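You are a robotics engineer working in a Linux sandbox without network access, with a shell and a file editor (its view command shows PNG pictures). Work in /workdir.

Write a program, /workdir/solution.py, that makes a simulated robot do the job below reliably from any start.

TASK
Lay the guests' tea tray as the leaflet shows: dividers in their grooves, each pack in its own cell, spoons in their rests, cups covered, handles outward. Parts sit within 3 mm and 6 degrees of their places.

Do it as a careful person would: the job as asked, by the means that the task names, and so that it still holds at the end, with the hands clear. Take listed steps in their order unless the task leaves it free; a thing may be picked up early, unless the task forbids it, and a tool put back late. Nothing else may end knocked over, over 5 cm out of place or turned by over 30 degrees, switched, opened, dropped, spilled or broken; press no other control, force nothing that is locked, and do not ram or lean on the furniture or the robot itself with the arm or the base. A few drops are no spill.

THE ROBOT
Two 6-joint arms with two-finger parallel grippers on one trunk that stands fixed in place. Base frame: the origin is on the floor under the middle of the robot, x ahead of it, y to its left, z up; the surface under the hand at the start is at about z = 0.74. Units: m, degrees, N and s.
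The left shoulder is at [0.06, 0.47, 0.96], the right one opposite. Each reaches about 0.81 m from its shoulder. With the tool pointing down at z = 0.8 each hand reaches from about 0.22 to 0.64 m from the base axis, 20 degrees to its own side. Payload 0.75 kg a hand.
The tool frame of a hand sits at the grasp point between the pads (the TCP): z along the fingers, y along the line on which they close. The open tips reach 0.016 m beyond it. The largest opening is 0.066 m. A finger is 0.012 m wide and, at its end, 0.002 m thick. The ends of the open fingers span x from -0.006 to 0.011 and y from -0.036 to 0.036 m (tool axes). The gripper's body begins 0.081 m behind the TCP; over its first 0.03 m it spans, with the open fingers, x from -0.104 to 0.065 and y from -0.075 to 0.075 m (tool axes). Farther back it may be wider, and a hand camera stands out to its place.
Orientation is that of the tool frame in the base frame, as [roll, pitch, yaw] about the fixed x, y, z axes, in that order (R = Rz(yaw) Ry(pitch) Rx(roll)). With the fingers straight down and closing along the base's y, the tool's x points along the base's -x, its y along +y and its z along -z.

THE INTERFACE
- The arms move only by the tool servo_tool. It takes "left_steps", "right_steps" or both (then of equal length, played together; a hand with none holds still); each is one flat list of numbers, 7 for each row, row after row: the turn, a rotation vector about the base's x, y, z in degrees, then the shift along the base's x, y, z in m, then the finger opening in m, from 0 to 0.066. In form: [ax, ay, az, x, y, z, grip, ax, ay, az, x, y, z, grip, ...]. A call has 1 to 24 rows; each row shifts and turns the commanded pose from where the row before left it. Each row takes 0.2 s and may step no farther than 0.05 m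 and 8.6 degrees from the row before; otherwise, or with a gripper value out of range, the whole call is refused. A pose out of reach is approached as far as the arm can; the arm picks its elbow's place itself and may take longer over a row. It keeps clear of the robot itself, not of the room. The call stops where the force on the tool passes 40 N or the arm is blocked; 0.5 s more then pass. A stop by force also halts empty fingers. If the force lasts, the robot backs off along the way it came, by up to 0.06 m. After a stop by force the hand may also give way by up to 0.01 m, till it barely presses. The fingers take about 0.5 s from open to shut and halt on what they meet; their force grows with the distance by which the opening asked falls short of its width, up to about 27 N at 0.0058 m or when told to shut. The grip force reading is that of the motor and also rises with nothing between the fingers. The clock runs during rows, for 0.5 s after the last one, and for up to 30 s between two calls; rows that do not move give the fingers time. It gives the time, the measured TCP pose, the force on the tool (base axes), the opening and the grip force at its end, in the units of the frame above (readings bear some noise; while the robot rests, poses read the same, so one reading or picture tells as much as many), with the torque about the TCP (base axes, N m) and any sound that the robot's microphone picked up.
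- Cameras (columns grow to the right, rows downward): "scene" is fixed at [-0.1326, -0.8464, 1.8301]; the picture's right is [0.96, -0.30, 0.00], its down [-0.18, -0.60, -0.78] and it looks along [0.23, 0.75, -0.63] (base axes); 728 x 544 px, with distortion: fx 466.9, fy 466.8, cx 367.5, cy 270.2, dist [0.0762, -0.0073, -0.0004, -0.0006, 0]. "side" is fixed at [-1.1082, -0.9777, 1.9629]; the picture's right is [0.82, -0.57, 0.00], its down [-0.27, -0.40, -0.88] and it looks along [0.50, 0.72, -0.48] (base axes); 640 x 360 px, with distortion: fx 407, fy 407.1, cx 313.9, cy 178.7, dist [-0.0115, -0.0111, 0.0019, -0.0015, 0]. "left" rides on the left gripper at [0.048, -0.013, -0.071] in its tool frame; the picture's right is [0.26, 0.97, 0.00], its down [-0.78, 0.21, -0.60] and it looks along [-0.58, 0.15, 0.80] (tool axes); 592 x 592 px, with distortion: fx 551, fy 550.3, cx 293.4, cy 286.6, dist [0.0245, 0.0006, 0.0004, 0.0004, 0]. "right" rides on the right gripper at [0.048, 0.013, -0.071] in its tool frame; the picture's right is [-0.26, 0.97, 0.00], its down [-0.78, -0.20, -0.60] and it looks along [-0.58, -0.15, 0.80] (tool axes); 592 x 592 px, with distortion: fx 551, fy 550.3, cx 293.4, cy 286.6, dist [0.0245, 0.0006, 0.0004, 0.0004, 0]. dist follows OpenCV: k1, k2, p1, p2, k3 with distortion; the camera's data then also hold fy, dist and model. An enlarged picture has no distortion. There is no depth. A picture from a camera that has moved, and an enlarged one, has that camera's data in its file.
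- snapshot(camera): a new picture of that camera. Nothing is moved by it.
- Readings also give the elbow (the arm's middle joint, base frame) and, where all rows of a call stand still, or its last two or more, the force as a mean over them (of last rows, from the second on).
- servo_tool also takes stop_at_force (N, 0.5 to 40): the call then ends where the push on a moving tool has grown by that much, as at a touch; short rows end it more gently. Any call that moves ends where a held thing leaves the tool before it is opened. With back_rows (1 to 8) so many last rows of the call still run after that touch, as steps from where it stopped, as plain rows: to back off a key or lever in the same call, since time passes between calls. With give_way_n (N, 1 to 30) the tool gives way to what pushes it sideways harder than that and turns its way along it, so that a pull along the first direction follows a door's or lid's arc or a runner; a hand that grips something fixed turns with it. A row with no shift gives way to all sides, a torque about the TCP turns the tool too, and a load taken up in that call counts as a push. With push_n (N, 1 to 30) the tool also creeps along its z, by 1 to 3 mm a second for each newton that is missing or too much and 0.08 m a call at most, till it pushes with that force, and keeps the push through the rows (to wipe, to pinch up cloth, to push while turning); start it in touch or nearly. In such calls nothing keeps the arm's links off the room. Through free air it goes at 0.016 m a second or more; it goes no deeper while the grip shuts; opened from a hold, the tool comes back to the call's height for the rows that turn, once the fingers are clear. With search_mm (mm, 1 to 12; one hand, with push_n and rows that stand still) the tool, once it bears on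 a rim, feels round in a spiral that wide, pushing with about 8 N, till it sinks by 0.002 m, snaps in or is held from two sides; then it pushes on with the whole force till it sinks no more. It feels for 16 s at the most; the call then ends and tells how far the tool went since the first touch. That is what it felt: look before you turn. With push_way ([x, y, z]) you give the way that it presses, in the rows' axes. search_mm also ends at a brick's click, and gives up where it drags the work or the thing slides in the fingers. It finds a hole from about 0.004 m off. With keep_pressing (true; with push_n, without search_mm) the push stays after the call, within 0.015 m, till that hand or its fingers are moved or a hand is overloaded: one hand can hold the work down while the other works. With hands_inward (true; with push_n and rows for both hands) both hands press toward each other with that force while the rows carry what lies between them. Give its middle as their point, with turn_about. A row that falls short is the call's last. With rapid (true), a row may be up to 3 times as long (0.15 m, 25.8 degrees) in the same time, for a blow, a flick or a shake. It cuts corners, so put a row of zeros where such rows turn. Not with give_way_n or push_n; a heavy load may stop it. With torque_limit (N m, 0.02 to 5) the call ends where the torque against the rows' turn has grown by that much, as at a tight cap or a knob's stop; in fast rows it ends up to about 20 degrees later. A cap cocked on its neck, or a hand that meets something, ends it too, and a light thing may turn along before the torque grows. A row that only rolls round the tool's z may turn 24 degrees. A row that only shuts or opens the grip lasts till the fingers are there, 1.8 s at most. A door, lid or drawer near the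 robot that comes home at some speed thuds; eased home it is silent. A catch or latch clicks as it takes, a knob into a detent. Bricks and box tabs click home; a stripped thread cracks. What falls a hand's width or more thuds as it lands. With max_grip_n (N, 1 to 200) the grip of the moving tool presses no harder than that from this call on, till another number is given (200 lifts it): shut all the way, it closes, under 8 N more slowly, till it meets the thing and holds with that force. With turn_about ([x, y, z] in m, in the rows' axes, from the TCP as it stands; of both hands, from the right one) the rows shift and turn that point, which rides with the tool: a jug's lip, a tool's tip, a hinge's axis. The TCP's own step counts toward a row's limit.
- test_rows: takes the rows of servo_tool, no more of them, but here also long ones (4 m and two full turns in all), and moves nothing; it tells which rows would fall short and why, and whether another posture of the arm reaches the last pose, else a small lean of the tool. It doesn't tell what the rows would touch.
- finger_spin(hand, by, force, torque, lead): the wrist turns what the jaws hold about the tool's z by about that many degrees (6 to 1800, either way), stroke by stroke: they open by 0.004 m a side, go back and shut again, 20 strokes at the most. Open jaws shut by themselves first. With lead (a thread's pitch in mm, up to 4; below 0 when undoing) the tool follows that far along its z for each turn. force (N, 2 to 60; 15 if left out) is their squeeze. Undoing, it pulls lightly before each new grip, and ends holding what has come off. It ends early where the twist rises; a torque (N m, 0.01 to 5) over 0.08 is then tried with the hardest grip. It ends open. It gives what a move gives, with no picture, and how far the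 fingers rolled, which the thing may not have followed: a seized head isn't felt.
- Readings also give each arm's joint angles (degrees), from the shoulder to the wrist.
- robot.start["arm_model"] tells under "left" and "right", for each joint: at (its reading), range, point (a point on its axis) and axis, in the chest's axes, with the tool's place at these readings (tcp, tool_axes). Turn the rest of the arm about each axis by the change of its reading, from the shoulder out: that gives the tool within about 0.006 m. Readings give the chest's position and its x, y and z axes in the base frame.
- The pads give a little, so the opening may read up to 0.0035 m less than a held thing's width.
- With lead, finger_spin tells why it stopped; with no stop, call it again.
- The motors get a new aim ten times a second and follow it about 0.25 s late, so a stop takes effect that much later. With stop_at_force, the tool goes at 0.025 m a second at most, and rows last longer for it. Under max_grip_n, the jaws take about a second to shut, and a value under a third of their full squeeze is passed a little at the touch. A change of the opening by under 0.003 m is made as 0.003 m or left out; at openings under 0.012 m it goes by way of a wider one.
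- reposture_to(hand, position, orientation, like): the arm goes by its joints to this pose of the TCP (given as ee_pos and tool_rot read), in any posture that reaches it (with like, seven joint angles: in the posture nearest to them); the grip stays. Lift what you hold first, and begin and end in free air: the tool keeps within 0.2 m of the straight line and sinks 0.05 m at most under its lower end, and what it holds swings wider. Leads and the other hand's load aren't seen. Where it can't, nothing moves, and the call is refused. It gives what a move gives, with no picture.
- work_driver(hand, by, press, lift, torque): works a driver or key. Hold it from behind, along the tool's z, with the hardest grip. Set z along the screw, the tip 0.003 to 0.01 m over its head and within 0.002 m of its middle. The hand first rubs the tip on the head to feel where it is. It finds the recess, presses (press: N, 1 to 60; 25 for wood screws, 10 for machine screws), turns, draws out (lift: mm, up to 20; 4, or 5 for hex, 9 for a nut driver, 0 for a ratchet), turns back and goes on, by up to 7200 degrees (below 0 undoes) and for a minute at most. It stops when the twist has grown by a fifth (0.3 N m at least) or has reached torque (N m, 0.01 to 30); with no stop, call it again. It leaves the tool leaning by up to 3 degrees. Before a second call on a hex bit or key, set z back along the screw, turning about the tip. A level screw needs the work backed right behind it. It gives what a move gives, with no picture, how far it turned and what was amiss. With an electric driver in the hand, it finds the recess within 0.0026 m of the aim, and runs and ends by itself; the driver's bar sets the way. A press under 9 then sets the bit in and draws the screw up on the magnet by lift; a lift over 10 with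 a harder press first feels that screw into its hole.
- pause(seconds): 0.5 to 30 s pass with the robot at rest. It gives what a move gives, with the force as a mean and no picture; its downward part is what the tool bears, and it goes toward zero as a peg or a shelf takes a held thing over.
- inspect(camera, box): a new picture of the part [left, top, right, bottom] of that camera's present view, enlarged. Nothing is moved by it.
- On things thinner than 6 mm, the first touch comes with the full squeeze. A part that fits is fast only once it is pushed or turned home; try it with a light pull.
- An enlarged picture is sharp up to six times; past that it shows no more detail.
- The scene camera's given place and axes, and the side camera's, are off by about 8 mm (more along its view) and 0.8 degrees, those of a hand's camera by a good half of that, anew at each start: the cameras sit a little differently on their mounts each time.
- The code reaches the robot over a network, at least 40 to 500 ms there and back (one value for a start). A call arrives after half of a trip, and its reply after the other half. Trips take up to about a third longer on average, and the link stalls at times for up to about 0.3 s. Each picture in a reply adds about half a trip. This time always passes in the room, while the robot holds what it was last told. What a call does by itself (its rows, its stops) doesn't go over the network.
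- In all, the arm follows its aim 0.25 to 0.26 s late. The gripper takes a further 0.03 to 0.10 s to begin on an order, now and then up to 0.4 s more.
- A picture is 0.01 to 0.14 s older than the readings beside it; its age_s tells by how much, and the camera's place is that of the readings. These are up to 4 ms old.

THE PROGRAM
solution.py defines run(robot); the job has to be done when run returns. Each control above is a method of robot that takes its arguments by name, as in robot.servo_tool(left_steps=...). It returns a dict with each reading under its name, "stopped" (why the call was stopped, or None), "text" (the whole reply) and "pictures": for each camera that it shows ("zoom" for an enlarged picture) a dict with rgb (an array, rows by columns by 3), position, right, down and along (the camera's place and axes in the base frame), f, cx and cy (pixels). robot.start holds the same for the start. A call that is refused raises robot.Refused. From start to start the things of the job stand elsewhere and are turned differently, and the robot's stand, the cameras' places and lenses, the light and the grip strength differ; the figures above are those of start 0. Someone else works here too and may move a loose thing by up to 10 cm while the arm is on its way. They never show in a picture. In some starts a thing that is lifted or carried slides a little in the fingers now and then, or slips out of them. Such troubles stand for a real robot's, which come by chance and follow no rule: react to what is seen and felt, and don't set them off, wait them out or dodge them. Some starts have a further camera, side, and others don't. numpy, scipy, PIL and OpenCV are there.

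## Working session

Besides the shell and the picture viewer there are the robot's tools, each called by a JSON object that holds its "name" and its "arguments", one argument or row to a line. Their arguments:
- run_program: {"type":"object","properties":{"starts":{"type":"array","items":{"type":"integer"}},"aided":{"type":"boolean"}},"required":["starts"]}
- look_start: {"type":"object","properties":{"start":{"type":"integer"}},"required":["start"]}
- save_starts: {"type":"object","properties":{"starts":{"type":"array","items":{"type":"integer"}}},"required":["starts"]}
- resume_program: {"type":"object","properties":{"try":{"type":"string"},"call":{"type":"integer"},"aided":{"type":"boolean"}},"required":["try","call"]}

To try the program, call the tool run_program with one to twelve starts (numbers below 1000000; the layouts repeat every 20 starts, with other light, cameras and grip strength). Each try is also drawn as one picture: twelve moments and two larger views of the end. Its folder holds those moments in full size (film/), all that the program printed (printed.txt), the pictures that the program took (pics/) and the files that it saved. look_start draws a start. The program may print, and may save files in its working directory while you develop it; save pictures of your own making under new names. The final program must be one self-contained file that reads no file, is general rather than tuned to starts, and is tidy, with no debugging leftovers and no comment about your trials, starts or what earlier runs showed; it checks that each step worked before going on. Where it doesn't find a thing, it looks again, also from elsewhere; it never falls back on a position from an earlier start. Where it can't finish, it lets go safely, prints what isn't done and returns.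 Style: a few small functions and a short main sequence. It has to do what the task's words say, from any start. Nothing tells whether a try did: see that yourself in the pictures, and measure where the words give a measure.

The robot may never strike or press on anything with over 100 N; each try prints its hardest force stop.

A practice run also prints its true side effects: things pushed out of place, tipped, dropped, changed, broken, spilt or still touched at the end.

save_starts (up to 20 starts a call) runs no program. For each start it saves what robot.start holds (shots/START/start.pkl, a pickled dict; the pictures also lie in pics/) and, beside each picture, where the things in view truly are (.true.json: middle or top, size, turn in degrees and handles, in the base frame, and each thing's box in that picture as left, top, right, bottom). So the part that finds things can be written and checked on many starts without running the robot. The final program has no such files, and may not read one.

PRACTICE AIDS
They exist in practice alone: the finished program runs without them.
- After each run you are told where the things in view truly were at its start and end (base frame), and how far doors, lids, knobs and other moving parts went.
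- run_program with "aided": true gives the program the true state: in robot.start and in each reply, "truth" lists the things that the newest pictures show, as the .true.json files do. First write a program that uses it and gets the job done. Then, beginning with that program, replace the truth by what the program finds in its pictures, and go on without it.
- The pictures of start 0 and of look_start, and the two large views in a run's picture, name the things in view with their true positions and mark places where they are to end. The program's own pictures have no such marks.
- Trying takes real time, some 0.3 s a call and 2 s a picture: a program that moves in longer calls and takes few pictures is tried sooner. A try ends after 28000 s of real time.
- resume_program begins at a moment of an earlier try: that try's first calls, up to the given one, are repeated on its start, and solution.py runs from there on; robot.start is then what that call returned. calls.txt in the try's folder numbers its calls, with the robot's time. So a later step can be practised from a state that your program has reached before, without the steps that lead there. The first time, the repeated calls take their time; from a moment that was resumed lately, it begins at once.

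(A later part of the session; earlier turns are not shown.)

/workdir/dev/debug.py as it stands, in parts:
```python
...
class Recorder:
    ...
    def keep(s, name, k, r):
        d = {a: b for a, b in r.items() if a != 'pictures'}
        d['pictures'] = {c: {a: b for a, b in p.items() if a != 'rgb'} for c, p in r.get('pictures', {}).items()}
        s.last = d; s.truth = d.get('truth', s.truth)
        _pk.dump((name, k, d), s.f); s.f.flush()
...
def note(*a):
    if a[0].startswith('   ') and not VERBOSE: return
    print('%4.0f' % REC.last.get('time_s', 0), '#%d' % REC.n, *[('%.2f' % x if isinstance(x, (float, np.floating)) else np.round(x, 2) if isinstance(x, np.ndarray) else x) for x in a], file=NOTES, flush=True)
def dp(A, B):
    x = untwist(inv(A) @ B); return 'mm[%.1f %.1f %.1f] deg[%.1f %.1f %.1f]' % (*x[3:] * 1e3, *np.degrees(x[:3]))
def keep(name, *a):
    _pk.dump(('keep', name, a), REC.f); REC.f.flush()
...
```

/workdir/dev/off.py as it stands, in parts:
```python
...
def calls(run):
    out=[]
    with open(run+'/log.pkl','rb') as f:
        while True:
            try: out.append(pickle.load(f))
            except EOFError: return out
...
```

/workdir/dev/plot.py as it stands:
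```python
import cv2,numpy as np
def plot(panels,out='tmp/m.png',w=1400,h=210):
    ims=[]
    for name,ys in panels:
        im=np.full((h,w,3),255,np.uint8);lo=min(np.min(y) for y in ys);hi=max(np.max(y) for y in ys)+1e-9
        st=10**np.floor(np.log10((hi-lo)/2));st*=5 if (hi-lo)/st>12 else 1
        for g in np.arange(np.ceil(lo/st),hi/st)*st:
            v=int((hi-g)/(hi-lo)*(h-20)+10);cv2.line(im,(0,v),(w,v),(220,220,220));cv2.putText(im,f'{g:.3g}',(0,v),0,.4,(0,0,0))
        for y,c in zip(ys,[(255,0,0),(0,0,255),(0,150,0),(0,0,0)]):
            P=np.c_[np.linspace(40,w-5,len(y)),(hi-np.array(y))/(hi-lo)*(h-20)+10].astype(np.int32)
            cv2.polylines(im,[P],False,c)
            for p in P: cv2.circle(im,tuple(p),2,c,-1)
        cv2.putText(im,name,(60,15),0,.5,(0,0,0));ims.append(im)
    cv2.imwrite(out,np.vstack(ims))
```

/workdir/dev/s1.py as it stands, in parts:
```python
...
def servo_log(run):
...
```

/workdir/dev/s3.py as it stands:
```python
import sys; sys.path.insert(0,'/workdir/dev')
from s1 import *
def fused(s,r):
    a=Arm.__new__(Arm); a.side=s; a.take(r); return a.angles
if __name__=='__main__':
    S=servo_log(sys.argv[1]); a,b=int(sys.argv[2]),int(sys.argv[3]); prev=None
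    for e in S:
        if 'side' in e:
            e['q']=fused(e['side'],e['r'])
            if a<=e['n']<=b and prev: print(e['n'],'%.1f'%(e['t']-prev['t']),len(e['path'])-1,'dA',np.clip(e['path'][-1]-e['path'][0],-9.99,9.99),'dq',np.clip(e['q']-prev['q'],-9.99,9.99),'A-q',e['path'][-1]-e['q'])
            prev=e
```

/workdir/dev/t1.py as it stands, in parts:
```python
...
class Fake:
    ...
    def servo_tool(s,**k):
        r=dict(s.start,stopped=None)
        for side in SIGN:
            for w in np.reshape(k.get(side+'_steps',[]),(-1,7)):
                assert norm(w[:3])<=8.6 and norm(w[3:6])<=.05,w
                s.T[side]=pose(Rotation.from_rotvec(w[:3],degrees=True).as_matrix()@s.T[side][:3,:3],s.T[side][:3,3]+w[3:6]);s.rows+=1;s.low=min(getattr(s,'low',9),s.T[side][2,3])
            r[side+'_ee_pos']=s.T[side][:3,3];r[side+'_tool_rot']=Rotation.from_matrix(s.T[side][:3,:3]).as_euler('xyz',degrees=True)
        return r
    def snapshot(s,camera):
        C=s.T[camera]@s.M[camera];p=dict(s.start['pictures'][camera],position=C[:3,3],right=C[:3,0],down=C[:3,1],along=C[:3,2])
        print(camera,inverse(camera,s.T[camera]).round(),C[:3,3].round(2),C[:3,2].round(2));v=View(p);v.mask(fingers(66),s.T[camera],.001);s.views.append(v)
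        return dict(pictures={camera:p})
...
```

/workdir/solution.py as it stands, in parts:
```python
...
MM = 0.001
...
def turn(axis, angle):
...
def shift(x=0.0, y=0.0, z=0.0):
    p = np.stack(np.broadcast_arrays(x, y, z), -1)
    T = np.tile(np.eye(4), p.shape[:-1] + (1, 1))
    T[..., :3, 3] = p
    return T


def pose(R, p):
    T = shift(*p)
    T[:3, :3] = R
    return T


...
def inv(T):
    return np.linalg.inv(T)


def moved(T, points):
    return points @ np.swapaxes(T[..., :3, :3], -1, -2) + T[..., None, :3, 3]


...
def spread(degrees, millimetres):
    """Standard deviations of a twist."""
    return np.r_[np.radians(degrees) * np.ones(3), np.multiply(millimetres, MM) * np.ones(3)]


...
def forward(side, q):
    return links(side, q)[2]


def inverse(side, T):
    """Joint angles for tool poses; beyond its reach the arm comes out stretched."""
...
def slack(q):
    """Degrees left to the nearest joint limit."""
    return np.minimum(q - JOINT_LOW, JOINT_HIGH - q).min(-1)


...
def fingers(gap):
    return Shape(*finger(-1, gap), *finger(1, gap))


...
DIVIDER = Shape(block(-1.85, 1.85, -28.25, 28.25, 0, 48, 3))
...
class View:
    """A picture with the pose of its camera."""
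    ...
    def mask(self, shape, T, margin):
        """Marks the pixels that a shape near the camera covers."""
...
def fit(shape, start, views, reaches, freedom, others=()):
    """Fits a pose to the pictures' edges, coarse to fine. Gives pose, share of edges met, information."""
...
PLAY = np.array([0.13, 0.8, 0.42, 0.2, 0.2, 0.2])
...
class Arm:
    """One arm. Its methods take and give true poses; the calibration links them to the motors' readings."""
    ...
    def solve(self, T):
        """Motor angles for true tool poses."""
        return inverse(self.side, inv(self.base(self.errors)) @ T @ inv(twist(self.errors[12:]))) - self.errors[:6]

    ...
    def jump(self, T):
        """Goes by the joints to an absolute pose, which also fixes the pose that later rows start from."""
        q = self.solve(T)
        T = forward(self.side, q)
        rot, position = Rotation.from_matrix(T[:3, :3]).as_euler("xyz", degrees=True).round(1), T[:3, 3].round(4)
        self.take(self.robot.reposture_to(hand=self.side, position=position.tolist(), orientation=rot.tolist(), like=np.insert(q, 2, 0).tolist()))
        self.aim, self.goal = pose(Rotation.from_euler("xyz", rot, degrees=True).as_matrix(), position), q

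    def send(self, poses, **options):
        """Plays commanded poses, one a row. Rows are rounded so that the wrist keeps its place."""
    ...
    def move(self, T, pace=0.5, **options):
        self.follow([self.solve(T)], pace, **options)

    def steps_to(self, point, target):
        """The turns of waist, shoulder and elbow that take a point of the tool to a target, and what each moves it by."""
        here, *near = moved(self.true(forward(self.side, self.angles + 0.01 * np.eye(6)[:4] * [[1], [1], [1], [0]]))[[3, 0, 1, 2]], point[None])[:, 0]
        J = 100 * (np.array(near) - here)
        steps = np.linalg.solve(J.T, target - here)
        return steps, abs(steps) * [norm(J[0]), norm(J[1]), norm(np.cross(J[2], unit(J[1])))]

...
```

```bash
cd /workdir && d=$(ls -d runs/* | tail -1); grep RESULT $d/notes.txt | cut -c6-; grep sag $d/notes.txt | cut -c6- | head -12; head -36 $d/notes.txt | cut -c6-
```

```text
#14 RESULT True 10 cross [ 0.38 -0.61] z 4.97 0.88 [ 0.04  0.52  0.01 -0.03 -0.1   0.07]
#34 RESULT True 18 cross [ 1.7  -1.78] z 9.92 3.01 [-0.03  0.73 -0.01  0.05 -0.43  0.01]
#53 RESULT False 17 cross [1.41 2.1 ] z 4.11 -0.52 [-0.01  0.52 -0.03 -0.26  0.11  0.38]
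#68 RESULT False 13 cross [-0.12  0.32] z 2.91 -1.50 [ 0.01  0.6   0.03 -0.07 -0.1   0.11]
#82 RESULT True 12 cross [ 0.59 -0.16] z 2.12 -1.22 [ 0.01  0.45 -0.01 -0.09 -0.11 -0.01]
#91 RESULT True 7 cross [-0.11 -0.04] z 3.61 -0.70 [-0.02  0.43  0.07  0.03 -0.06 -0.29]
#112 RESULT False 19 cross [ 1.03 -1.58] z 5.45 -0.31 [ 0.02  0.66  0.01 -0.03 -0.25  0.09]
#121 RESULT True 7 cross [ 0.36 -0.56] z 1.94 -2.15 [ 0.01  0.57 -0.    0.42 -0.23 -0.4 ]
#141 RESULT False 18 cross [-1.39  1.32] z 1.80 -2.82 [ 0.01  0.49  0.03 -0.12  0.14  0.  ]
#155 RESULT True 12 cross [-0.61  0.68] z 2.99 -3.31 [ 0.01  0.56  0.15 -0.19  0.28  0.11]
#173 RESULT True 16 cross [0.34 0.01] z 2.52 -1.43 [-0.01  0.45  0.04 -0.24 -0.1   0.27]
#190 RESULT True 15 cross [ 0.15 -0.63] z 4.41 -2.11 [ 0.01  0.87 -0.01 -0.03 -0.29  0.01]
#201 RESULT True 9 cross [ 0.21 -0.02] z 1.53 -1.77 [ 0.01  0.5  -0.   -0.39 -0.03  0.4 ]
#223 RESULT False 20 cross [ 2.69 -2.67] z 6.38 2.76 [ 0.02  0.42  0.01  0.1  -0.3  -0.29]
#242 RESULT True 17 cross [0.36 0.03] z 2.22 -2.49 [ 0.03  0.51  0.04 -0.14 -0.2  -0.02]
#249 RESULT True 5 cross [-0.03  0.11] z 0.44 -2.85 [ 0.01  0.51 -0.02 -0.02  0.08  0.03]
#271 RESULT False 20 cross [ 0.5  -0.89] z 6.39 -1.92 [-0.02  0.9  -0.03 -0.16 -0.2   0.29]
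#293 RESULT False 20 cross [ 1.43 -3.3 ] z 4.08 -0.91 [ 0.01  0.64  0.01  0.39 -0.59 -0.11]
#313 RESULT False 18 cross [-1.63  1.7 ] z 3.50 -3.81 [-0.01  0.88 -0.05 -0.04 -0.12 -0.09]
#327 RESULT False 12 cross [ 1.99 -2.4 ] z 12.32 2.86 [ 0.02  0.98  0.12 -0.06 -0.19  0.02]
#342 RESULT False 13 cross [-0.39  0.76] z 2.08 -3.87 [ 0.01  0.62  0.22 -0.01  0.07 -0.03]
#6 sag [ 0.02 -1.24 -0.42 -0.05  0.1   0.09] [ 0.04 -0.32  0.13 -0.25  0.06  0.16]
#18 sag [ 0.05 -1.51 -0.44 -0.02  0.04  0.13] [ 0.03 -0.34 -0.41 -0.07  0.13  0.12]
#38 sag [-0.06 -1.24 -0.3  -0.12 -0.08 -0.12] [-0.12  0.02 -0.02 -0.07 -0.14 -0.19]
#57 sag [ 0.04 -1.02 -0.21 -0.16 -0.14  0.23] [ 0.02 -0.08  0.09 -0.05 -0.    0.12]
#72 sag [-0.02 -0.99 -0.47  0.06  0.23 -0.12] [ 0.08 -0.04 -0.07  0.09  0.38 -0.05]
#86 sag [ 0.07 -1.24 -0.56  0.09  0.01  0.24] [ 0.03 -0.04 -0.29 -0.01  0.21  0.15]
#95 sag [-0.01 -1.32 -0.51 -0.11  0.15 -0.05] [-0.08 -0.11 -0.01 -0.1   0.01 -0.03]
#116 sag [ 0.06 -0.93 -0.35 -0.09 -0.26  0.27] [ 0.11 -0.06  0.24  0.07 -0.39 -0.05]
#125 sag [-0.07 -1.16 -0.09  0.14 -0.35  0.06] [-0.01  0.    0.36  0.18 -0.26 -0.04]
#145 sag [-0.01 -1.1  -0.43  0.45 -0.1  -0.39] [ 0.02 -0.17 -0.01  0.34 -0.06 -0.59]
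#159 sag [-0.04 -1.07 -0.21 -0.1   0.09 -0.05] [-0.12 -0.11  0.24  0.11 -0.04 -0.34]
#177 sag [ 0.08 -1.15 -0.37 -0.08  0.03  0.04] [ 0.17 -0.08  0.03  0.21  0.04  0.01]
#6 sag [ 0.02 -1.24 -0.42 -0.05  0.1   0.09] [ 0.04 -0.32  0.13 -0.25  0.06  0.16]
#6    trim 0 [0.64 6.85 0.95] [-0.08  0.84  0.19] [0. 0. 0.]
#7    trim 1 [0.47 7.66 0.22] [-0.06  0.94  0.04] [ 0.04 -0.16  0.09]
#8    trim 2 [0.05 8.1  0.01] [-0.01  0.99 -0.  ] [ 0.04 -0.27 -0.13]
#9    trim 0 [0.27 3.62 0.74] [0.04 0.44 0.15] [ 0.15 -0.04 -0.11]
#10    trim 1 [0.31 4.24 0.08] [0.04 0.52 0.02] [ 0.12 -0.17 -0.14]
#11    trim 2 [0.06 5.21 0.4 ] [ 0.01  0.64 -0.08] [ 0.13 -0.27 -0.21]
#12    trim 3 [0.05 3.94 1.04] [0.01 0.48 0.2 ] [ 0.12  0.03 -0.21]
#13    trim 4 [0.02 5.04 0.24] [-0.    0.62  0.05] [ 0.12 -0.2  -0.22]
#14 RESULT True 10 cross [ 0.38 -0.61] z 4.97 0.88 [ 0.04  0.52  0.01 -0.03 -0.1   0.07]
#18 sag [ 0.05 -1.51 -0.44 -0.02  0.04  0.13] [ 0.03 -0.34 -0.41 -0.07  0.13  0.12]
#18    trim 0 [0.03 8.02 1.17] [-0.    0.79 -0.28] [0. 0. 0.]
#19    trim 1 [0.01 8.57 0.81] [-0.    0.85 -0.19] [ 0.03 -0.11 -0.  ]
#20    trim 2 [ 0.24 10.27  0.46] [-0.02  1.02 -0.11] [ 0.01 -0.34 -0.04]
#21    trim 3 [ 0.32 10.71  0.09] [-0.03  1.06 -0.02] [ 0.01 -0.33 -0.04]
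#22    trim 4 [ 0.42 10.64  0.34] [-0.04  1.05  0.08] [-0.02 -0.34 -0.03]
#23    trim 5 [0.27 9.33 1.39] [-0.03  0.92  0.33] [ 0.02  0.02 -0.03]
#24    trim 6 [0.21 9.57 0.37] [-0.02  0.94  0.09] [-0.01  0.12 -0.03]
#25    trim 7 [0.54 9.87 1.08] [-0.05  0.98 -0.26] [-0.17  0.17  0.  ]
#27    trim 0 [0.16 5.98 1.51] [-0.02  0.59 -0.36] [-0.07 -0.02 -0.19]
#28    trim 1 [0.08 6.13 1.23] [-0.01  0.61 -0.3 ] [-0.05 -0.04 -0.24]
#29    trim 2 [0.32 6.62 0.91] [-0.03  0.66 -0.22] [-0.09 -0.03 -0.23]
#30    trim 3 [0.18 7.27 0.92] [-0.02  0.72 -0.22] [-0.08 -0.12 -0.22]
#31    trim 4 [0.11 8.03 0.72] [-0.01  0.79 -0.17] [-0.08 -0.15 -0.21]
#32    trim 5 [0.11 9.2  0.98] [ 0.01  0.91 -0.23] [-0.07 -0.29 -0.2 ]
#33    trim 6 [ 0.12 10.43  0.12] [-0.01  1.03 -0.03] [-0.08 -0.54 -0.19]
#34 RESULT True 18 cross [ 1.7  -1.78] z 9.92 3.01 [-0.03  0.73 -0.01  0.05 -0.43  0.01]
#38 sag [-0.06 -1.24 -0.3  -0.12 -0.08 -0.12] [-0.12  0.02 -0.02 -0.07 -0.14 -0.19]
#38    trim 0 [ 1.36 12.33  0.55] [-0.15  1.27 -0.12] [0. 0. 0.]
#39    trim 1 [ 0.78 13.87  1.46] [-0.08  1.43 -0.33] [ 0.01 -0.26  0.02]
#40    trim 2 [ 0.37 12.84  0.2 ] [-0.04  1.32 -0.05] [0.02 0.01 0.05]
#41    trim 3 [ 0.23 12.04  0.69] [0.02 1.24 0.15] [-0.01  0.24  0.05]
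#42    trim 4 [ 0.34 13.16  0.46] [ 0.04  1.35 -0.1 ] [0.01 0.02 0.04]
#43    trim 5 [ 0.18 14.19  0.22] [-0.02  1.46 -0.05] [-0.12 -0.19  0.03]
#44    trim 0 [0.41 3.02 0.76] [0.04 0.31 0.17] [ 0.02  0.12 -0.05]
#45    trim 1 [0.37 3.66 0.52] [ 0.04  0.38 -0.12] [0.04 0.03 0.18]
```

```bash
cd /workdir && python dev/s3.py runs/018_start17 26 34;  python dev/s3.py runs/016_start6 175 192 | cut -c1-14,40-47,80-; python - <<'EOF'
import sys; sys.path.insert(0,'/workdir/dev')
from s3 import *
for e in servo_log('runs/018_start17'):
    if 27<=e['n']<=33: print(e['n'],e['k']['left_steps'][:6],e['r']['left_ee_pos'],e['r']['left_tool_rot'],e['r']['left_joint angles'])
EOF
```

```text
26 3.2 12 dA [-0.08 -0.06 -0.19  0.00 -0.02  0.02] dq [ 0.01 -0.06 -0.13 -0.00  0.38  0.09] A-q [-0.12 -1.47 -0.62 -0.15 -0.19  0.07]
27 2.0 6 dA [ 0.16  1.67  0.17 -0.02 -0.01 -0.03] dq [-0.00  0.54  0.05 -0.10 -0.19  0.10] A-q [ 0.04 -0.33 -0.49 -0.08 -0.00 -0.06]
28 3.2 12 dA [-0.08 -1.19 -0.26  0.02  0.03  0.01] dq [-0.00 -0.00 -0.09 -0.02  0.02  0.05] A-q [-0.04 -1.51 -0.67 -0.03  0.01 -0.10]
29 3.2 12 dA [ 0.05  0.01 -0.10 -0.07  0.02 -0.03] dq [ 0.01 -0.05 -0.07  0.03 -0.01 -0.01] A-q [ 0.00 -1.46 -0.69 -0.13  0.03 -0.12]
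30 3.1 12 dA [-0.12 -0.05 -0.07  0.00 -0.02 -0.02] dq [-0.01 -0.02 -0.08 -0.00  0.09 -0.01] A-q [-0.10 -1.49 -0.68 -0.13 -0.08 -0.13]
31 3.2 12 dA [ 0.06 -0.02 -0.08 -0.01 -0.03  0.07] dq [-0.01 -0.06 -0.07 -0.00  0.03 -0.01] A-q [-0.04 -1.45 -0.69 -0.13 -0.14 -0.05]
32 3.2 12 dA [ 0.02 -0.05 -0.08 -0.00 -0.00  0.02] dq [-0.02 -0.05 -0.07 -0.00  0.14 -0.01] A-q [ 0.01 -1.45 -0.71 -0.13 -0.28 -0.01]
33 3.2 12 dA [ 0.10 -0.06 -0.04  0.08  0.03 -0.03] dq [ 0.03 -0.00 -0.44  0.01  0.25 -0.01] A-q [ 0.08 -1.51 -0.30 -0.05 -0.50 -0.03]
34 2.0 6 dA [-0.03  2.00 -0.16 -0.02 -0.00 -0.03] dq [-0.03  0.73 -0.01  0.05 -0.43  0.01] A-q [ 0.07 -0.25 -0.45 -0.12 -0.07 -0.07]
175 0.9 1 dA [0.00 -0. 0.01 -0.00] A-q [-0.02 -0.79 -0.38  0.11 -0.00  0.05]
176 0.9 1 dA [0.00 -0. 0.00  0.00] A-q [-0.02 -0.79 -0.38  0.11 -0.00 -0.05]
177 0.9 1 dA [0.00 -0. 0.00  0.00] A-q [-0.02 -0.79 -0.38  0.11 -0.00 -0.25]
178 0.9 1 dA [0.00 -0. 0.00  0.01] A-q [-0.03 -0.79 -0.39  0.16 -0.01 -0.36]
179 0.9 1 dA [0.00 -0.-0.01 -0.30] A-q [-0.03 -0.80 -0.40  0.16 -0.00 -0.16]
180 0.9 1 dA [0.00 -0. 0.00  0.00] A-q [-0.03 -0.80 -0.40  0.16 -0.00 -0.36]
181 0.9 1 dA [0.00 -0. 0.00 -0.30] A-q [-0.02 -0.79 -0.41  0.17 -0.01 -0.26]
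182 0.9 1 dA [0.00 -0. 0.00  0.00] A-q [-0.02 -0.79 -0.41  0.17 -0.01 -0.36]
183 0.9 1 dA [0.00 -0. 0.01  0.00] A-q [-0.03 -0.78 -0.42  0.16 -0.01 -0.46]
184 0.8 1 dA [0.00 -0.-0.01 -0.21] A-q [-0.01 -0.79 -0.42  0.17 -0.00 -0.46]
185 1.0 1 dA [0.00 -0.-0.00  0.00] A-q [-0.02 -0.80 -0.41  0.17  0.00 -0.66]
186 0.8 1 dA [0.00 -0. 0.02 -0.09] A-q [-0.04 -0.81 -0.40  0.20 -0.02 -0.67]
187 1.0 1 dA [0.00 -0. 0.00  0.00] A-q [-0.04 -0.81 -0.40  0.20 -0.02 -0.77]
188 0.8 1 dA [0.00 -0.-0.00 -0.74] A-q [-0.05 -0.81 -0.40  0.22 -0.02 -0.23]
189 0.9 1 dA [0.00 -0. 0.00  0.00] A-q [-0.05 -0.81 -0.40  0.22 -0.02 -0.33]
190 0.9 1 dA [0.00 -0. 0.01 -0.00] A-q [-0.05 -0.80 -0.39  0.22 -0.02 -0.53]
191 0.9 1 dA [0.00  0.-0.00  0.00] A-q [-0.05 -0.80 -0.38  0.22 -0.02 -0.33]
192 0.9 1 dA [0.00  0. 0.00  0.00] A-q [-0.05 -0.80 -0.38  0.22 -0.02 -0.23]
27 [0.4, 0.4, -0.2, -0.0021, -0.0002, -0.0045] [0.4717, 0.0973, 0.8538] [-179.6, 8.2, -179.8] [44.1, 42.7, 0.0, 64.4, -5.9, 66.9, 46.3]
28 [-1.0, -1.0, 0.1, 0.0027, -0.0016, 0.013] [0.472, 0.0971, 0.8543] [-179.6, 8.3, -179.7] [44.1, 42.7, 0.0, 64.3, -5.9, 66.9, 46.3]
29 [-0.0, -0.1, -0.1, 0.0001, -0.0005, 0.0005] [0.4722, 0.0966, 0.8552] [-179.5, 8.3, -179.7] [44.1, 42.7, 0.0, 64.3, -5.9, 66.9, 46.3]
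30 [-0.1, -0.1, 0.1, 0.0011, 0.0005, 0.0009] [0.4724, 0.0966, 0.8558] [-179.5, 8.3, -179.7] [44.1, 42.6, 0.0, 64.2, -5.9, 67.0, 46.3]
31 [-0.1, -0.1, -0.0, 0.0, -0.0008, 0.0007] [0.4727, 0.0964, 0.8568] [-179.4, 8.4, -179.7] [44.1, 42.6, 0.0, 64.1, -5.9, 67.0, 46.3]
32 [-0.1, -0.1, -0.0, 0.0002, -0.0005, 0.001] [0.4728, 0.0966, 0.8576] [-179.4, 8.4, -179.7] [44.1, 42.6, 0.0, 64.0, -5.9, 67.1, 46.3]
33 [-0.1, -0.0, -0.1, -0.0007, -0.001, 0.0008] [0.4736, 0.0955, 0.8599] [-179.3, 8.5, -179.7] [44.1, 42.5, 0.0, 63.6, -5.9, 67.4, 46.3]
```

```bash
cd /workdir && cat > dev/e8.py <<'EOF'

def run(robot):
    L, R = Arm(robot, 'left'), Arm(robot, 'right')
    R.jump(shift(0.25, -0.45, 1.08) @ turn("y", 180))
    L.jump(shift(0.42, 0.15, 0.9) @ turn('z', -70) @ turn("y", 180))
    q = inverse('left', L.aim); E = np.eye(6)
    for j in (5, 4):
        for mode in range(4):
            keep('stair', j, mode)
            for k in range(26):
                q = q + 0.1 * E[j] * (1 if j == 5 else -1)
                pre = [[], [q + 0.5 * E[1]], [q + 3 * E[5]], [q - 1.5 * E[j] * (1 if j == 5 else -1)]][mode]
                L.send(forward('left', np.array([*pre, q])))
EOF
cat src/[a-d]_*.py dev/e8.py dev/debug.py > solution.py
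cat > dev/s2.py <<'EOF'
import sys; sys.path.insert(0,'/workdir/dev')
from s3 import *
from plot import plot
run=sorted(glob.glob('runs/*'))[-1]; P=[]
for j in (5,4):
    S=[e for e in servo_log(run) if e['tag'] and e['tag'][:2]==('stair',j)]
    D=np.array([e['path'][-1]-fused('left',e['r']) for e in S])
    P.append(('A-q j3 blue j4 red j5 green, stepping %d'%j,[D[:,3],D[:,4],D[:,5]]))
    P.append(('j0 j1+1 j2',[D[:,0],D[:,1]+1,D[:,2]]))
plot(P,w=1000,h=200)
EOF
```

```text
(no output)
```

{"name": "run_program", "arguments": {
  "starts": [17]
}}

```text
start 17: the program ran to its end; ended at 240 s after 210 calls; force stops 0; side effects: none; picture: runs/019_start17/film.png
truly, at the start (base frame, m): tea tray middle [0.454, 0.024, 0.765], turned -89.0 degrees; divider middle [0.471, 0.438, 0.772], turned -90.0 degrees; divider middle [0.471, 0.363, 0.772], turned -90.0 degrees; divider middle [0.471, 0.288, 0.772], turned -90.0 degrees; green tea pack middle [0.576, 0.331, 0.781], turned -90.0 degrees; breakfast tea pack middle [0.576, 0.459, 0.781], turned -90.0 degrees; coffee pack middle [0.576, 0.267, 0.781], turned -90.0 degrees; sugar pack middle [0.576, 0.395, 0.781], turned -90.0 degrees; tea cup middle [0.583, -0.298, 0.781], turned 31.0 degrees; cup cover middle [0.469, -0.382, 0.762], turned -93.0 degrees; milk portion middle [0.368, 0.432, 0.762], turned 98.0 degrees; coffee spoon middle [0.389, -0.217, 0.761], turned -93.0 degrees; tea cup middle [0.564, -0.43, 0.781], turned -145.0 degrees; cup cover middle [0.325, -0.341, 0.762], turned -72.0 degrees; milk portion middle [0.344, 0.355, 0.762], turned 149.0 degrees; coffee spoon middle [0.385, -0.272, 0.761], turned -93.0 degrees
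truly, at the end (base frame, m): tea tray middle [0.454, 0.024, 0.765], turned -89.0 degrees; divider middle [0.471, 0.438, 0.772], turned -90.0 degrees; divider middle [0.471, 0.363, 0.772], turned -90.0 degrees; divider middle [0.471, 0.288, 0.772], turned -90.0 degrees; green tea pack middle [0.576, 0.331, 0.781], turned -90.0 degrees; breakfast tea pack middle [0.576, 0.459, 0.781], turned -90.0 degrees; coffee pack middle [0.576, 0.267, 0.781], turned -90.0 degrees; sugar pack middle [0.576, 0.395, 0.781], turned -90.0 degrees; tea cup middle [0.583, -0.298, 0.781], turned 31.0 degrees; cup cover middle [0.469, -0.382, 0.762], turned -93.0 degrees; milk portion middle [0.368, 0.432, 0.762], turned 98.0 degrees; coffee spoon middle [0.389, -0.217, 0.761], turned -93.0 degrees; tea cup middle [0.564, -0.43, 0.781], turned -145.0 degrees; cup cover middle [0.325, -0.341, 0.762], turned -72.0 degrees; milk portion middle [0.344, 0.355, 0.762], turned 149.0 degrees; coffee spoon middle [0.385, -0.272, 0.761], turned -93.0 degrees
cpu 1 s, 92 MB
```

```bash
cd /workdir && rm -f tmp/m.png; python dev/s2.py
```

```text
(no output)
```

View /workdir/tmp/m.png

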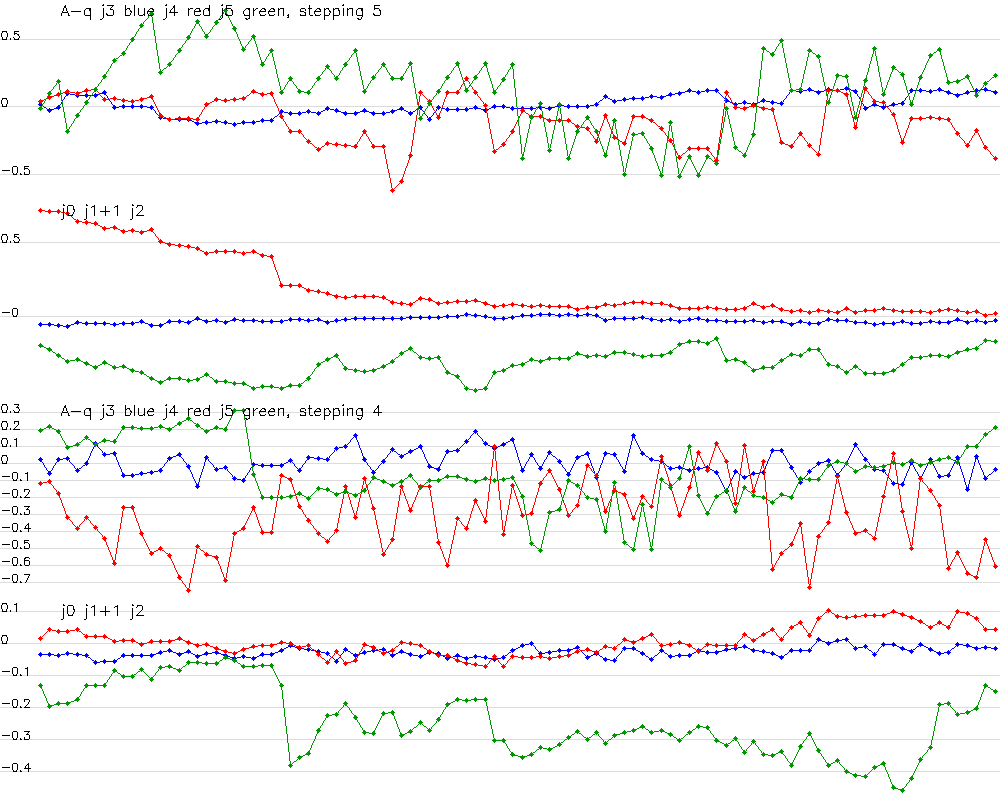

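```bash
cd /workdir && cat > dev/s5.py <<'EOF'
import sys; sys.path.insert(0,'/workdir/dev')
from s3 import *
S=[e for e in servo_log('runs/019_start17') if e['tag'] and e['tag'][2]<2]+[e for e in servo_log('runs/018_start17') if e.get('side')=='left' and len(e['path'])==13]
A=np.array([e['aim'] for e in S]); q=np.array([fused('left',e['r']) for e in S])
def test(name,f):
    T=A.copy(); T[:,:3,:3]=f(Rotation.from_matrix(A[:,:3,:3])).as_matrix()
    d=inverse('left',T)-q; print('%-22s'%name,d[:104].std(0)[2:],d[104:].std(0)[2:])
rd=lambda x,s:np.round(x/s)*s
def svd(M):
    U,_,V=np.linalg.svd(M); return Rotation.from_matrix(U@V)
test('none',lambda r:r)
for s in (0.01,0.005):
    test('quat %g'%s,lambda r:Rotation.from_quat(rd(r.as_quat(),s)))
    test('matrix %g'%s,lambda r:svd(rd(r.as_matrix(),s)))
    test('rotvec %g'%s,lambda r:Rotation.from_rotvec(rd(r.as_rotvec(),s)))
    test('euler rad %g'%s,lambda r:Rotation.from_euler('xyz',rd(r.as_euler('xyz'),s)))
for s in (1,0.5):
    test('euler deg %g'%s,lambda r:Rotation.from_euler('xyz',rd(r.as_euler('xyz',degrees=True),s),degrees=True))
    test('rotvec deg %g'%s,lambda r:Rotation.from_rotvec(rd(r.as_rotvec(degrees=True),s),degrees=True))
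for e in S[:30]: print(Rotation.from_matrix(e['aim'][:3,:3]).as_euler('xyz',degrees=True),e['r']['left_tool_rot'],e['aim'][:3,3]*1e3,e['r']['left_ee_pos'],e['r']['left_joint angles'])
EOF
python dev/s5.py
```

```text
none                   [ 0.13  0.07  0.23  0.23] [ 0.21  0.20  0.18  0.19]
quat 0.01              [ 0.30  0.30  0.42  0.46] [ 0.47  0.54  0.57  0.56]
matrix 0.01            [ 0.15  0.11  0.27  0.28] [ 0.28  0.32  0.33  0.31]
rotvec 0.01            [ 0.21  0.12  0.32  0.27] [ 0.25  0.26  0.28  0.25]
euler rad 0.01         [ 0.18  0.16  0.29  0.30] [ 0.29  0.27  0.34  0.29]
quat 0.005             [ 0.18  0.15  0.30  0.29] [ 0.29  0.31  0.32  0.33]
matrix 0.005           [ 0.14  0.08  0.24  0.23] [ 0.22  0.21  0.20  0.20]
rotvec 0.005           [ 0.15  0.08  0.26  0.24] [ 0.24  0.21  0.22  0.21]
euler rad 0.005        [ 0.15  0.11  0.25  0.27] [ 0.24  0.24  0.21  0.24]
euler deg 1            [ 0.27  0.24  0.39  0.45] [ 0.40  0.43  0.47  0.46]
rotvec deg 1           [ 0.35  0.17  0.48  0.29] [ 0.37  0.36  0.41  0.40]
euler deg 0.5          [ 0.17  0.13  0.29  0.22] [ 0.29  0.30  0.30  0.33]
rotvec deg 0.5         [ 0.21  0.10  0.32  0.25] [ 0.27  0.29  0.26  0.29]
[180.00  0.00 110.10] [-179.9, -0.3, 110.1] [420.00 150.00 900.00] [0.4188, 0.1505, 0.8967] [41.7, 29.1, 0.0, 79.7, 0.0, 71.6, -28.3]
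[180.00  0.00 110.20] [-179.8, -0.3, 110.1] [420.00 150.00 900.00] [0.4187, 0.1504, 0.8965] [41.7, 29.1, 0.0, 79.8, 0.0, 71.6, -28.3]
[180.00  0.00 110.30] [-179.8, -0.4, 110.1] [420.00 150.00 900.00] [0.4186, 0.1505, 0.8963] [41.7, 29.1, 0.0, 79.8, 0.0, 71.5, -28.3]
[180.00  0.00 110.40] [-179.9, -0.4, 110.5] [420.00 150.00 900.00] [0.4187, 0.1508, 0.896] [41.7, 29.1, 0.0, 79.8, -0.1, 71.5, -27.8]
[180.00  0.00 110.50] [-179.8, -0.5, 110.5] [420.00 150.00 900.00] [0.4188, 0.151, 0.8956] [41.7, 29.1, 0.0, 79.8, -0.1, 71.5, -27.8]
[180.00  0.00 110.60] [-179.8, -0.5, 110.5] [420.00 150.00 900.00] [0.4187, 0.151, 0.8954] [41.7, 29.2, 0.0, 79.9, -0.1, 71.5, -27.8]
[180.00  0.00 110.70] [-179.8, -0.5, 110.5] [420.00 150.00 900.00] [0.4186, 0.1511, 0.8952] [41.7, 29.2, 0.0, 79.9, -0.1, 71.5, -27.8]
[-180.00  0.00 110.80] [-179.8, -0.6, 110.5] [420.00 150.00 900.00] [0.4186, 0.1512, 0.8951] [41.7, 29.2, 0.0, 79.9, -0.1, 71.6, -27.8]
[180.00  0.00 110.90] [-179.7, -0.5, 110.5] [420.00 150.00 900.00] [0.4182, 0.151, 0.895] [41.7, 29.2, 0.0, 79.9, 0.0, 71.6, -27.8]
[-180.00  0.00 111.00] [-179.7, -0.6, 110.6] [420.00 150.00 900.00] [0.4182, 0.1511, 0.8948] [41.7, 29.2, 0.0, 79.9, 0.0, 71.6, -27.8]
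[180.00  0.00 111.10] [-179.7, -0.6, 110.6] [420.00 150.00 900.00] [0.4181, 0.1512, 0.8947] [41.7, 29.2, 0.0, 79.9, 0.0, 71.6, -27.8]
[180.00  0.00 111.20] [-179.7, -0.6, 110.6] [420.00 150.00 900.00] [0.4181, 0.1513, 0.8945] [41.7, 29.2, 0.0, 79.9, 0.0, 71.6, -27.8]
[180.00  0.00 111.30] [-179.7, -0.6, 110.6] [420.00 150.00 900.00] [0.4179, 0.1512, 0.8945] [41.7, 29.2, 0.0, 80.0, 0.0, 71.6, -27.8]
[180.00  0.00 111.40] [-179.5, -0.8, 111.1] [420.00 150.00 900.00] [0.4172, 0.1515, 0.8937] [41.7, 29.3, 0.0, 80.0, 0.1, 71.7, -27.2]
[180.00  0.00 111.50] [-179.5, -0.8, 111.2] [420.00 150.00 900.00] [0.4173, 0.1516, 0.8937] [41.7, 29.3, 0.0, 79.9, 0.1, 71.7, -27.2]
[180.00  0.00 111.60] [-179.5, -0.8, 111.2] [420.00 150.00 900.00] [0.4173, 0.1516, 0.8936] [41.7, 29.3, 0.0, 79.9, 0.1, 71.7, -27.2]
[180.00  0.00 111.70] [-179.5, -0.8, 111.2] [420.00 150.00 900.00] [0.4172, 0.1516, 0.8935] [41.7, 29.3, 0.0, 79.9, 0.1, 71.7, -27.2]
[180.00  0.00 111.80] [-179.4, -0.8, 111.2] [420.00 150.00 900.00] [0.4173, 0.1517, 0.8934] [41.7, 29.3, 0.0, 79.9, 0.1, 71.7, -27.2]
[-180.00  0.00 111.90] [-179.5, -0.7, 111.4] [420.00 150.00 900.00] [0.4176, 0.1513, 0.8933] [41.7, 29.4, 0.0, 79.9, 0.1, 71.6, -27.0]
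[180.00  0.00 112.00] [-179.5, -0.7, 111.4] [420.00 150.00 900.00] [0.4176, 0.1514, 0.8932] [41.7, 29.4, 0.0, 80.0, 0.1, 71.6, -27.0]
[180.00  0.00 112.10] [-179.5, -0.7, 111.4] [420.00 150.00 900.00] [0.4175, 0.1513, 0.8932] [41.7, 29.4, 0.0, 80.0, 0.1, 71.6, -27.0]
[180.00  0.00 112.20] [-179.5, -0.7, 111.7] [420.00 150.00 900.00] [0.4175, 0.1514, 0.8931] [41.7, 29.4, 0.0, 80.0, 0.1, 71.6, -26.8]
[180.00  0.00 112.30] [-179.5, -0.7, 111.9] [420.00 150.00 900.00] [0.4175, 0.1514, 0.893] [41.7, 29.4, 0.0, 80.0, 0.1, 71.6, -26.5]
[180.00  0.00 112.40] [-179.5, -0.7, 111.9] [420.00 150.00 900.00] [0.4175, 0.1514, 0.8929] [41.7, 29.4, 0.0, 80.0, 0.1, 71.5, -26.5]
[180.00  0.00 112.50] [-179.5, -0.8, 112.2] [420.00 150.00 900.00] [0.4175, 0.1514, 0.8928] [41.7, 29.4, 0.0, 80.0, 0.1, 71.5, -26.2]
[180.00  0.00 112.60] [-179.5, -0.8, 112.2] [420.00 150.00 900.00] [0.4175, 0.1514, 0.8927] [41.7, 29.4, 0.0, 80.0, 0.1, 71.5, -26.2]
[-180.00  0.00 112.70] [-179.4, -1.1, 112.6] [420.00 150.00 900.00] [0.417, 0.1522, 0.891] [41.7, 29.6, 0.0, 80.0, 0.0, 71.7, -25.8]
[-180.00  0.00 112.80] [-179.3, -1.2, 112.6] [420.00 150.00 900.00] [0.4168, 0.1524, 0.8911] [41.7, 29.6, 0.0, 80.0, 0.0, 71.8, -25.8]
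[-180.00  0.00 112.90] [-179.3, -1.2, 112.8] [420.00 150.00 900.00] [0.4168, 0.1524, 0.8911] [41.7, 29.6, 0.0, 80.0, 0.0, 71.8, -25.6]
[-180.00  0.00 113.00] [-179.3, -1.3, 112.9] [420.00 150.00 900.00] [0.4168, 0.1524, 0.8911] [41.7, 29.6, 0.0, 80.0, 0.0, 71.9, -25.5]
```

```bash
cd /workdir
cat > dev/e9.py <<'EOF'

def run(robot):
    def text(r): return ' | '.join(l for l in r['text'].split('\n') if not l.startswith(('right', 'chest', 'left_elbow', 'left_joint', 'left joints', 'left_tool', 'left_grip')))[:420]
    def rows(d, n=1, **k): return robot.servo_tool(left_steps=[0, 0, 0, *[float(x) / n for x in d], 0] * n, **k)
    rng = np.random.default_rng(0); hold = inv(shift(0, 0, 0.041) @ turn('y', 180) @ shift(*-PINCH))
    def held():
        nonlocal hold
        r = robot.pause(seconds=0.5); v = View(robot.snapshot(camera='left')['pictures']['left'])
        tool = pose(Rotation.from_euler('xyz', r['left_tool_rot'], degrees=True).as_matrix(), r['left_ee_pos'])
        v.mask(fingers(56), tool, 3 * MM)
        T, s, _ = fit(DIVIDER, tool @ hold, [v], (30, 20, 16, 10, 6, 3, 2, 2), spread(1, 2))
        note('held', s, dp(hold, inv(tool) @ T), r['left_ee_pos']); hold = inv(tool) @ T
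        return np.array(r['left_ee_pos'])
    p0 = held(); held()
    for i in range(6):
        r = rows((0, 0, 0), 2, push_n=5, search_mm=4); note('search', text(r))
        p = np.array(r['left_ee_pos'])
        rows((0, 0, p0[2] - p[2] + 0.022), 6); p = held()
        off = np.r_[rng.uniform(-0.002, 0.002, 2), 0]
        p = np.array(rows(p0 + off - p - (0, 0, 0.006), 3)['left_ee_pos'])
        note('at', (p - p0) * 1e3)
EOF
cat src/[a-h]_*.py dev/e9.py dev/debug.py > solution.py
```

```text
(no output)
```

{"name": "resume_program", "arguments": {
  "try": "015_start17",
  "call": 84
}}

```text
start 17: the program ran to its end; ended at 276 s after 34 calls; force stops 0; side effects: none; picture: runs/020_start17/film.png
truly, at the start (base frame, m): tea tray middle [0.454, 0.024, 0.765], turned -89.0 degrees; divider middle [0.471, 0.438, 0.772], turned -90.0 degrees; divider middle [0.471, 0.363, 0.772], turned -90.0 degrees; divider middle [0.471, 0.288, 0.772], turned -90.0 degrees; green tea pack middle [0.576, 0.331, 0.781], turned -90.0 degrees; breakfast tea pack middle [0.576, 0.459, 0.781], turned -90.0 degrees; coffee pack middle [0.576, 0.267, 0.781], turned -90.0 degrees; sugar pack middle [0.576, 0.395, 0.781], turned -90.0 degrees; tea cup middle [0.583, -0.298, 0.781], turned 31.0 degrees; cup cover middle [0.469, -0.382, 0.762], turned -93.0 degrees; milk portion middle [0.368, 0.432, 0.762], turned 98.0 degrees; coffee spoon middle [0.389, -0.217, 0.761], turned -93.0 degrees; tea cup middle [0.564, -0.43, 0.781], turned -145.0 degrees; cup cover middle [0.325, -0.341, 0.762], turned -72.0 degrees; milk portion middle [0.344, 0.355, 0.762], turned 149.0 degrees; coffee spoon middle [0.385, -0.272, 0.761], turned -93.0 degrees
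truly, at the end (base frame, m): tea tray middle [0.409, 0.005, 0.765], turned -89.0 degrees; divider middle [0.47, 0.439, 0.772], turned -90.0 degrees; divider middle [0.47, 0.364, 0.772], turned -90.0 degrees; divider middle [0.498, 0.022, 0.792], turned 149.0 degrees; green tea pack middle [0.575, 0.331, 0.781], turned -90.0 degrees; breakfast tea pack middle [0.575, 0.459, 0.781], turned -90.0 degrees; coffee pack middle [0.574, 0.267, 0.781], turned -90.0 degrees; sugar pack middle [0.575, 0.395, 0.781], turned -90.0 degrees; tea cup middle [0.583, -0.298, 0.781], turned 31.0 degrees; cup cover middle [0.469, -0.382, 0.762], turned -93.0 degrees; milk portion middle [0.367, 0.433, 0.762], turned 97.0 degrees; coffee spoon middle [0.389, -0.217, 0.761], turned -93.0 degrees; tea cup middle [0.564, -0.43, 0.781], turned -145.0 degrees; cup cover middle [0.325, -0.341, 0.762], turned -72.0 degrees; milk portion middle [0.343, 0.356, 0.762], turned 149.0 degrees; coffee spoon middle [0.385, -0.272, 0.761], turned -93.0 degrees
cpu 1 s, 114 MB
```

```bash
cd /workdir && d=$(ls -d runs/* | tail -1); cat $d/notes.txt
```

```text
   0 #2 held 0.26 mm[0.9 0.3 1.4] deg[0.4 0.2 -0.6] [0.4882, 0.0406, 0.8461]
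   0 #4 held 0.27 mm[-0.1 -0.0 0.4] deg[0.1 -0.2 -0.1] [0.4882, 0.0407, 0.8461]
 179 #5 search time_s: 179.0 | left_ee_pos: [0.4903, 0.0426, 0.8122] | left_ft_force: [3.5, -2.1, 4.1] | left_mean force: [-0.12, 0.4, 4.55] | left_ft_torque: [-0.03, -0.08, 0.04] | left_width: 0.0558 | the left tool went since the first touch: [0.0016, 0.0021, -0.0306] | stopped in row 2 (left hand): it sank and bears again, or is held from two sides; the commanded pose is now the measured one
   0 #8 held 0.27 mm[0.2 -0.1 0.6] deg[-0.2 0.0 0.5] [0.4902, 0.043, 0.8574]
 184 #9 at [ 2.1 -0.5  1. ]
 202 #10 search time_s: 202.4 | left_ee_pos: [0.4953, 0.0328, 0.8413] | left_ft_force: [-4.6, 4.5, 2.3] | left_mean force: [1.14, 0.0, 6.33] | left_ft_torque: [-0.12, -0.16, -0.06] | left_width: 0.0562 | the left tool went since the first touch: [0.0033, -0.0027, -0.0008]
   0 #13 held 0.27 mm[-0.3 -1.0 0.1] deg[0.1 -0.2 -0.0] [0.494, 0.0351, 0.8622]
 208 #14 at [ 1.5 -0.5 -4.9]
 224 #15 search time_s: 224.5 | left_ee_pos: [0.4894, 0.0426, 0.8342] | left_ft_force: [9.8, -5.4, 6.0] | left_mean force: [2.6, -0.22, 6.51] | left_ft_torque: [-0.01, -0.22, 0.03] | left_width: 0.0562 | the left tool went since the first touch: [-0.0003, 0.0025, -0.007]
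   0 #18 held 0.15 mm[-0.1 -0.2 -0.9] deg[0.0 -0.7 -0.1] [0.4755, 0.0353, 0.8547]
 230 #19 at [-0.2  1.   6.6]
 239 #20 search time_s: 238.6 | left_ee_pos: [0.487, 0.0346, 0.8196] | left_ft_force: [-5.3, 5.3, -0.8] | left_mean force: [-0.33, 1.46, 4.69] | left_ft_torque: [-0.09, -0.07, 0.05] | left_width: 0.0328 | the left tool went since the first touch: [-0.0044, -0.0018, -0.0146] | stopped in row 2 (left hand): the held thing left the tool; the commanded pose is now the measured one
   0 #23 held 0.07 mm[-1.0 1.6 -0.7] deg[-0.1 -0.1 0.0] [0.4861, 0.0372, 0.8524]
 244 #24 at [ 1.   0.1 -4.2]
 253 #25 search time_s: 253.1 | left_ee_pos: [0.4879, 0.0359, 0.8057] | left_ft_force: [-2.7, 1.4, 2.1] | left_mean force: [0.31, 0.25, 4.27] | left_ft_torque: [-0.1, -0.08, -0.01] | left_width: 0.0 | the left tool went since the first touch: [-0.0039, 0.0036, -0.0071] | stopped in row 2 (left hand): it sank and bears again, or is held from two sides; the commanded pose is now the measured one
   0 #28 held 0.08 mm[-1.1 0.2 -0.6] deg[-0.0 -0.3 -0.1] [0.4866, 0.0363, 0.8533]
 258 #29 at [ 0.2  0.6 -2.6]
 271 #30 search time_s: 270.6 | left_ee_pos: [0.4833, 0.0358, 0.798] | left_ft_force: [1.4, -0.6, 4.8] | left_mean force: [-0.89, 1.42, 4.82] | left_ft_torque: [0.01, -0.02, 0.02] | left_width: 0.0 | the left tool went since the first touch: [-0.009, 0.0036, -0.015] | stopped in row 2 (left hand): it sank and bears again, or is held from two sides; the commanded pose is now the measured one
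   0 #33 held 0.09 mm[0.5 2.1 -0.2] deg[-0.1 -0.1 0.0] [0.4836, 0.0359, 0.8577]
 276 #34 at [ 1.6 -5.  10.6]
```

```bash
cd /workdir && cat > dev/e7.py <<'EOF'

def nudge(self, steps, rest, rows):
    """steps of waist, shoulder, elbow"""
    before = self.angles[:3]
    lead = self.sag[:3] + np.where(steps != 0, np.sign(steps) * PLAY[:3], (0, rest, 0))
    self.send(forward(self.side, np.array([np.r_[before + lead + s * steps, self.wrist] for s in np.linspace(0, 1, rows + 1)[1:]])))
    slid = (self.angles[:3] - before) * np.sign(steps) > 0.35 * PLAY[:3]
    self.sag[:3] += np.where(slid, 0.4, 0.3 * (steps != 0)) * np.clip(before + steps - self.angles[:3], -0.4, 0.4) * (1, 1, 1)

def trim(self, point, target, tolerance, rest, rows):
    self.wrist = inverse(self.side, self.aim)[3:]
    for k in range(12):
        steps, misses = self.steps_to(point, target)
        above = misses[1] * np.sign(steps[1])
        note("   trim", k, misses * 1e3, steps, self.sag[:3], self.wrist - self.angles[3:])
        if (misses[::2] < tolerance).all() and 0.5 * MM < above < 3.5 * MM: return True
        steps[1] *= (1 - 2.3 * MM / above) * (not 1.0 * MM < above < 3.5 * MM)
        steps[::2] *= misses[::2] > 0.7 * tolerance
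        nudge(self, steps, rest, rows)
    return False

def run(robot):
    L, R = Arm(robot, 'left'), Arm(robot, 'right')
    R.jump(shift(0.25, -0.45, 1.08) @ turn("y", 180))
    L.jump(shift(0.35, 0.2, 0.95) @ turn("y", 180))
    rng = np.random.default_rng(int(robot.start['left_ee_pos'][0] * 1e4)); foot = np.array([0.0045, 0, 0.049])
    for i in range(64):
        T = shift(rng.uniform(0.33, 0.48), rng.uniform(0.05, 0.2), 0.85) @ turn('z', rng.choice([-90, 0])) @ turn('y', 180 + rng.choice([0, 8, -8]))
        if slack(L.solve(T)) < 1: continue
        rest, rows = ((0, 1), (0.5, 1), (0, 3), (0.5, 3))[i % 4]
        L.move(shift(z=0.02) @ T, 0.7); L.move(shift(z=0.004) @ T)
        target = moved(T, foot[None])[0]; n = REC.n
        ok = trim(L, foot, target, 0.35 * MM, rest, rows)
        a = moved(L.tool, foot[None])[0] - target; q0 = L.angles
        nudge(L, np.array([0, L.steps_to(foot, target)[0][1] + 0.3, 0]), rest, rows)
        b = moved(L.tool, foot[None])[0] - target
        keep('res', i % 4, ok, REC.n - n, a, b, L.angles - q0)
EOF
cat src/[a-d]_*.py dev/e7.py dev/debug.py > solution.py
cat > dev/s6.py <<'EOF'
import sys; sys.path.insert(0,'/workdir/dev')
from s3 import *
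runs=sorted(glob.glob('runs/*')); runs=[r for r in runs if r[5:8]==runs[-1][5:8]]
R=[r for run in runs for n,k,r in calls(run) if n=='keep' and k=='res']
for m in sorted({r[0] for r in R}):
    X=[r for r in R if r[0]==m]; G=[r for r in X if r[1]]
    c=np.array([(a+(b-a)*a[2]/(a[2]-b[2]))[:2] for _,_,_,a,b,_ in G])*1e3
    print(m,len(X),'ok',len(G),'calls %.1f'%np.mean([r[2] for r in X]),'cross mean',c.mean(0),'rms',np.sqrt((c**2).mean(0)),'hit %.2f'%(abs(c)<0.6).all(1).mean(),'endz %.1f +- %.1f'%(np.mean([r[4][2] for r in G])*1e3,np.std([r[4][2] for r in G])*1e3),'dq',np.mean([r[5] for r in G],0),np.std([r[5] for r in G],0))
EOF
```

```text
(no output)
```

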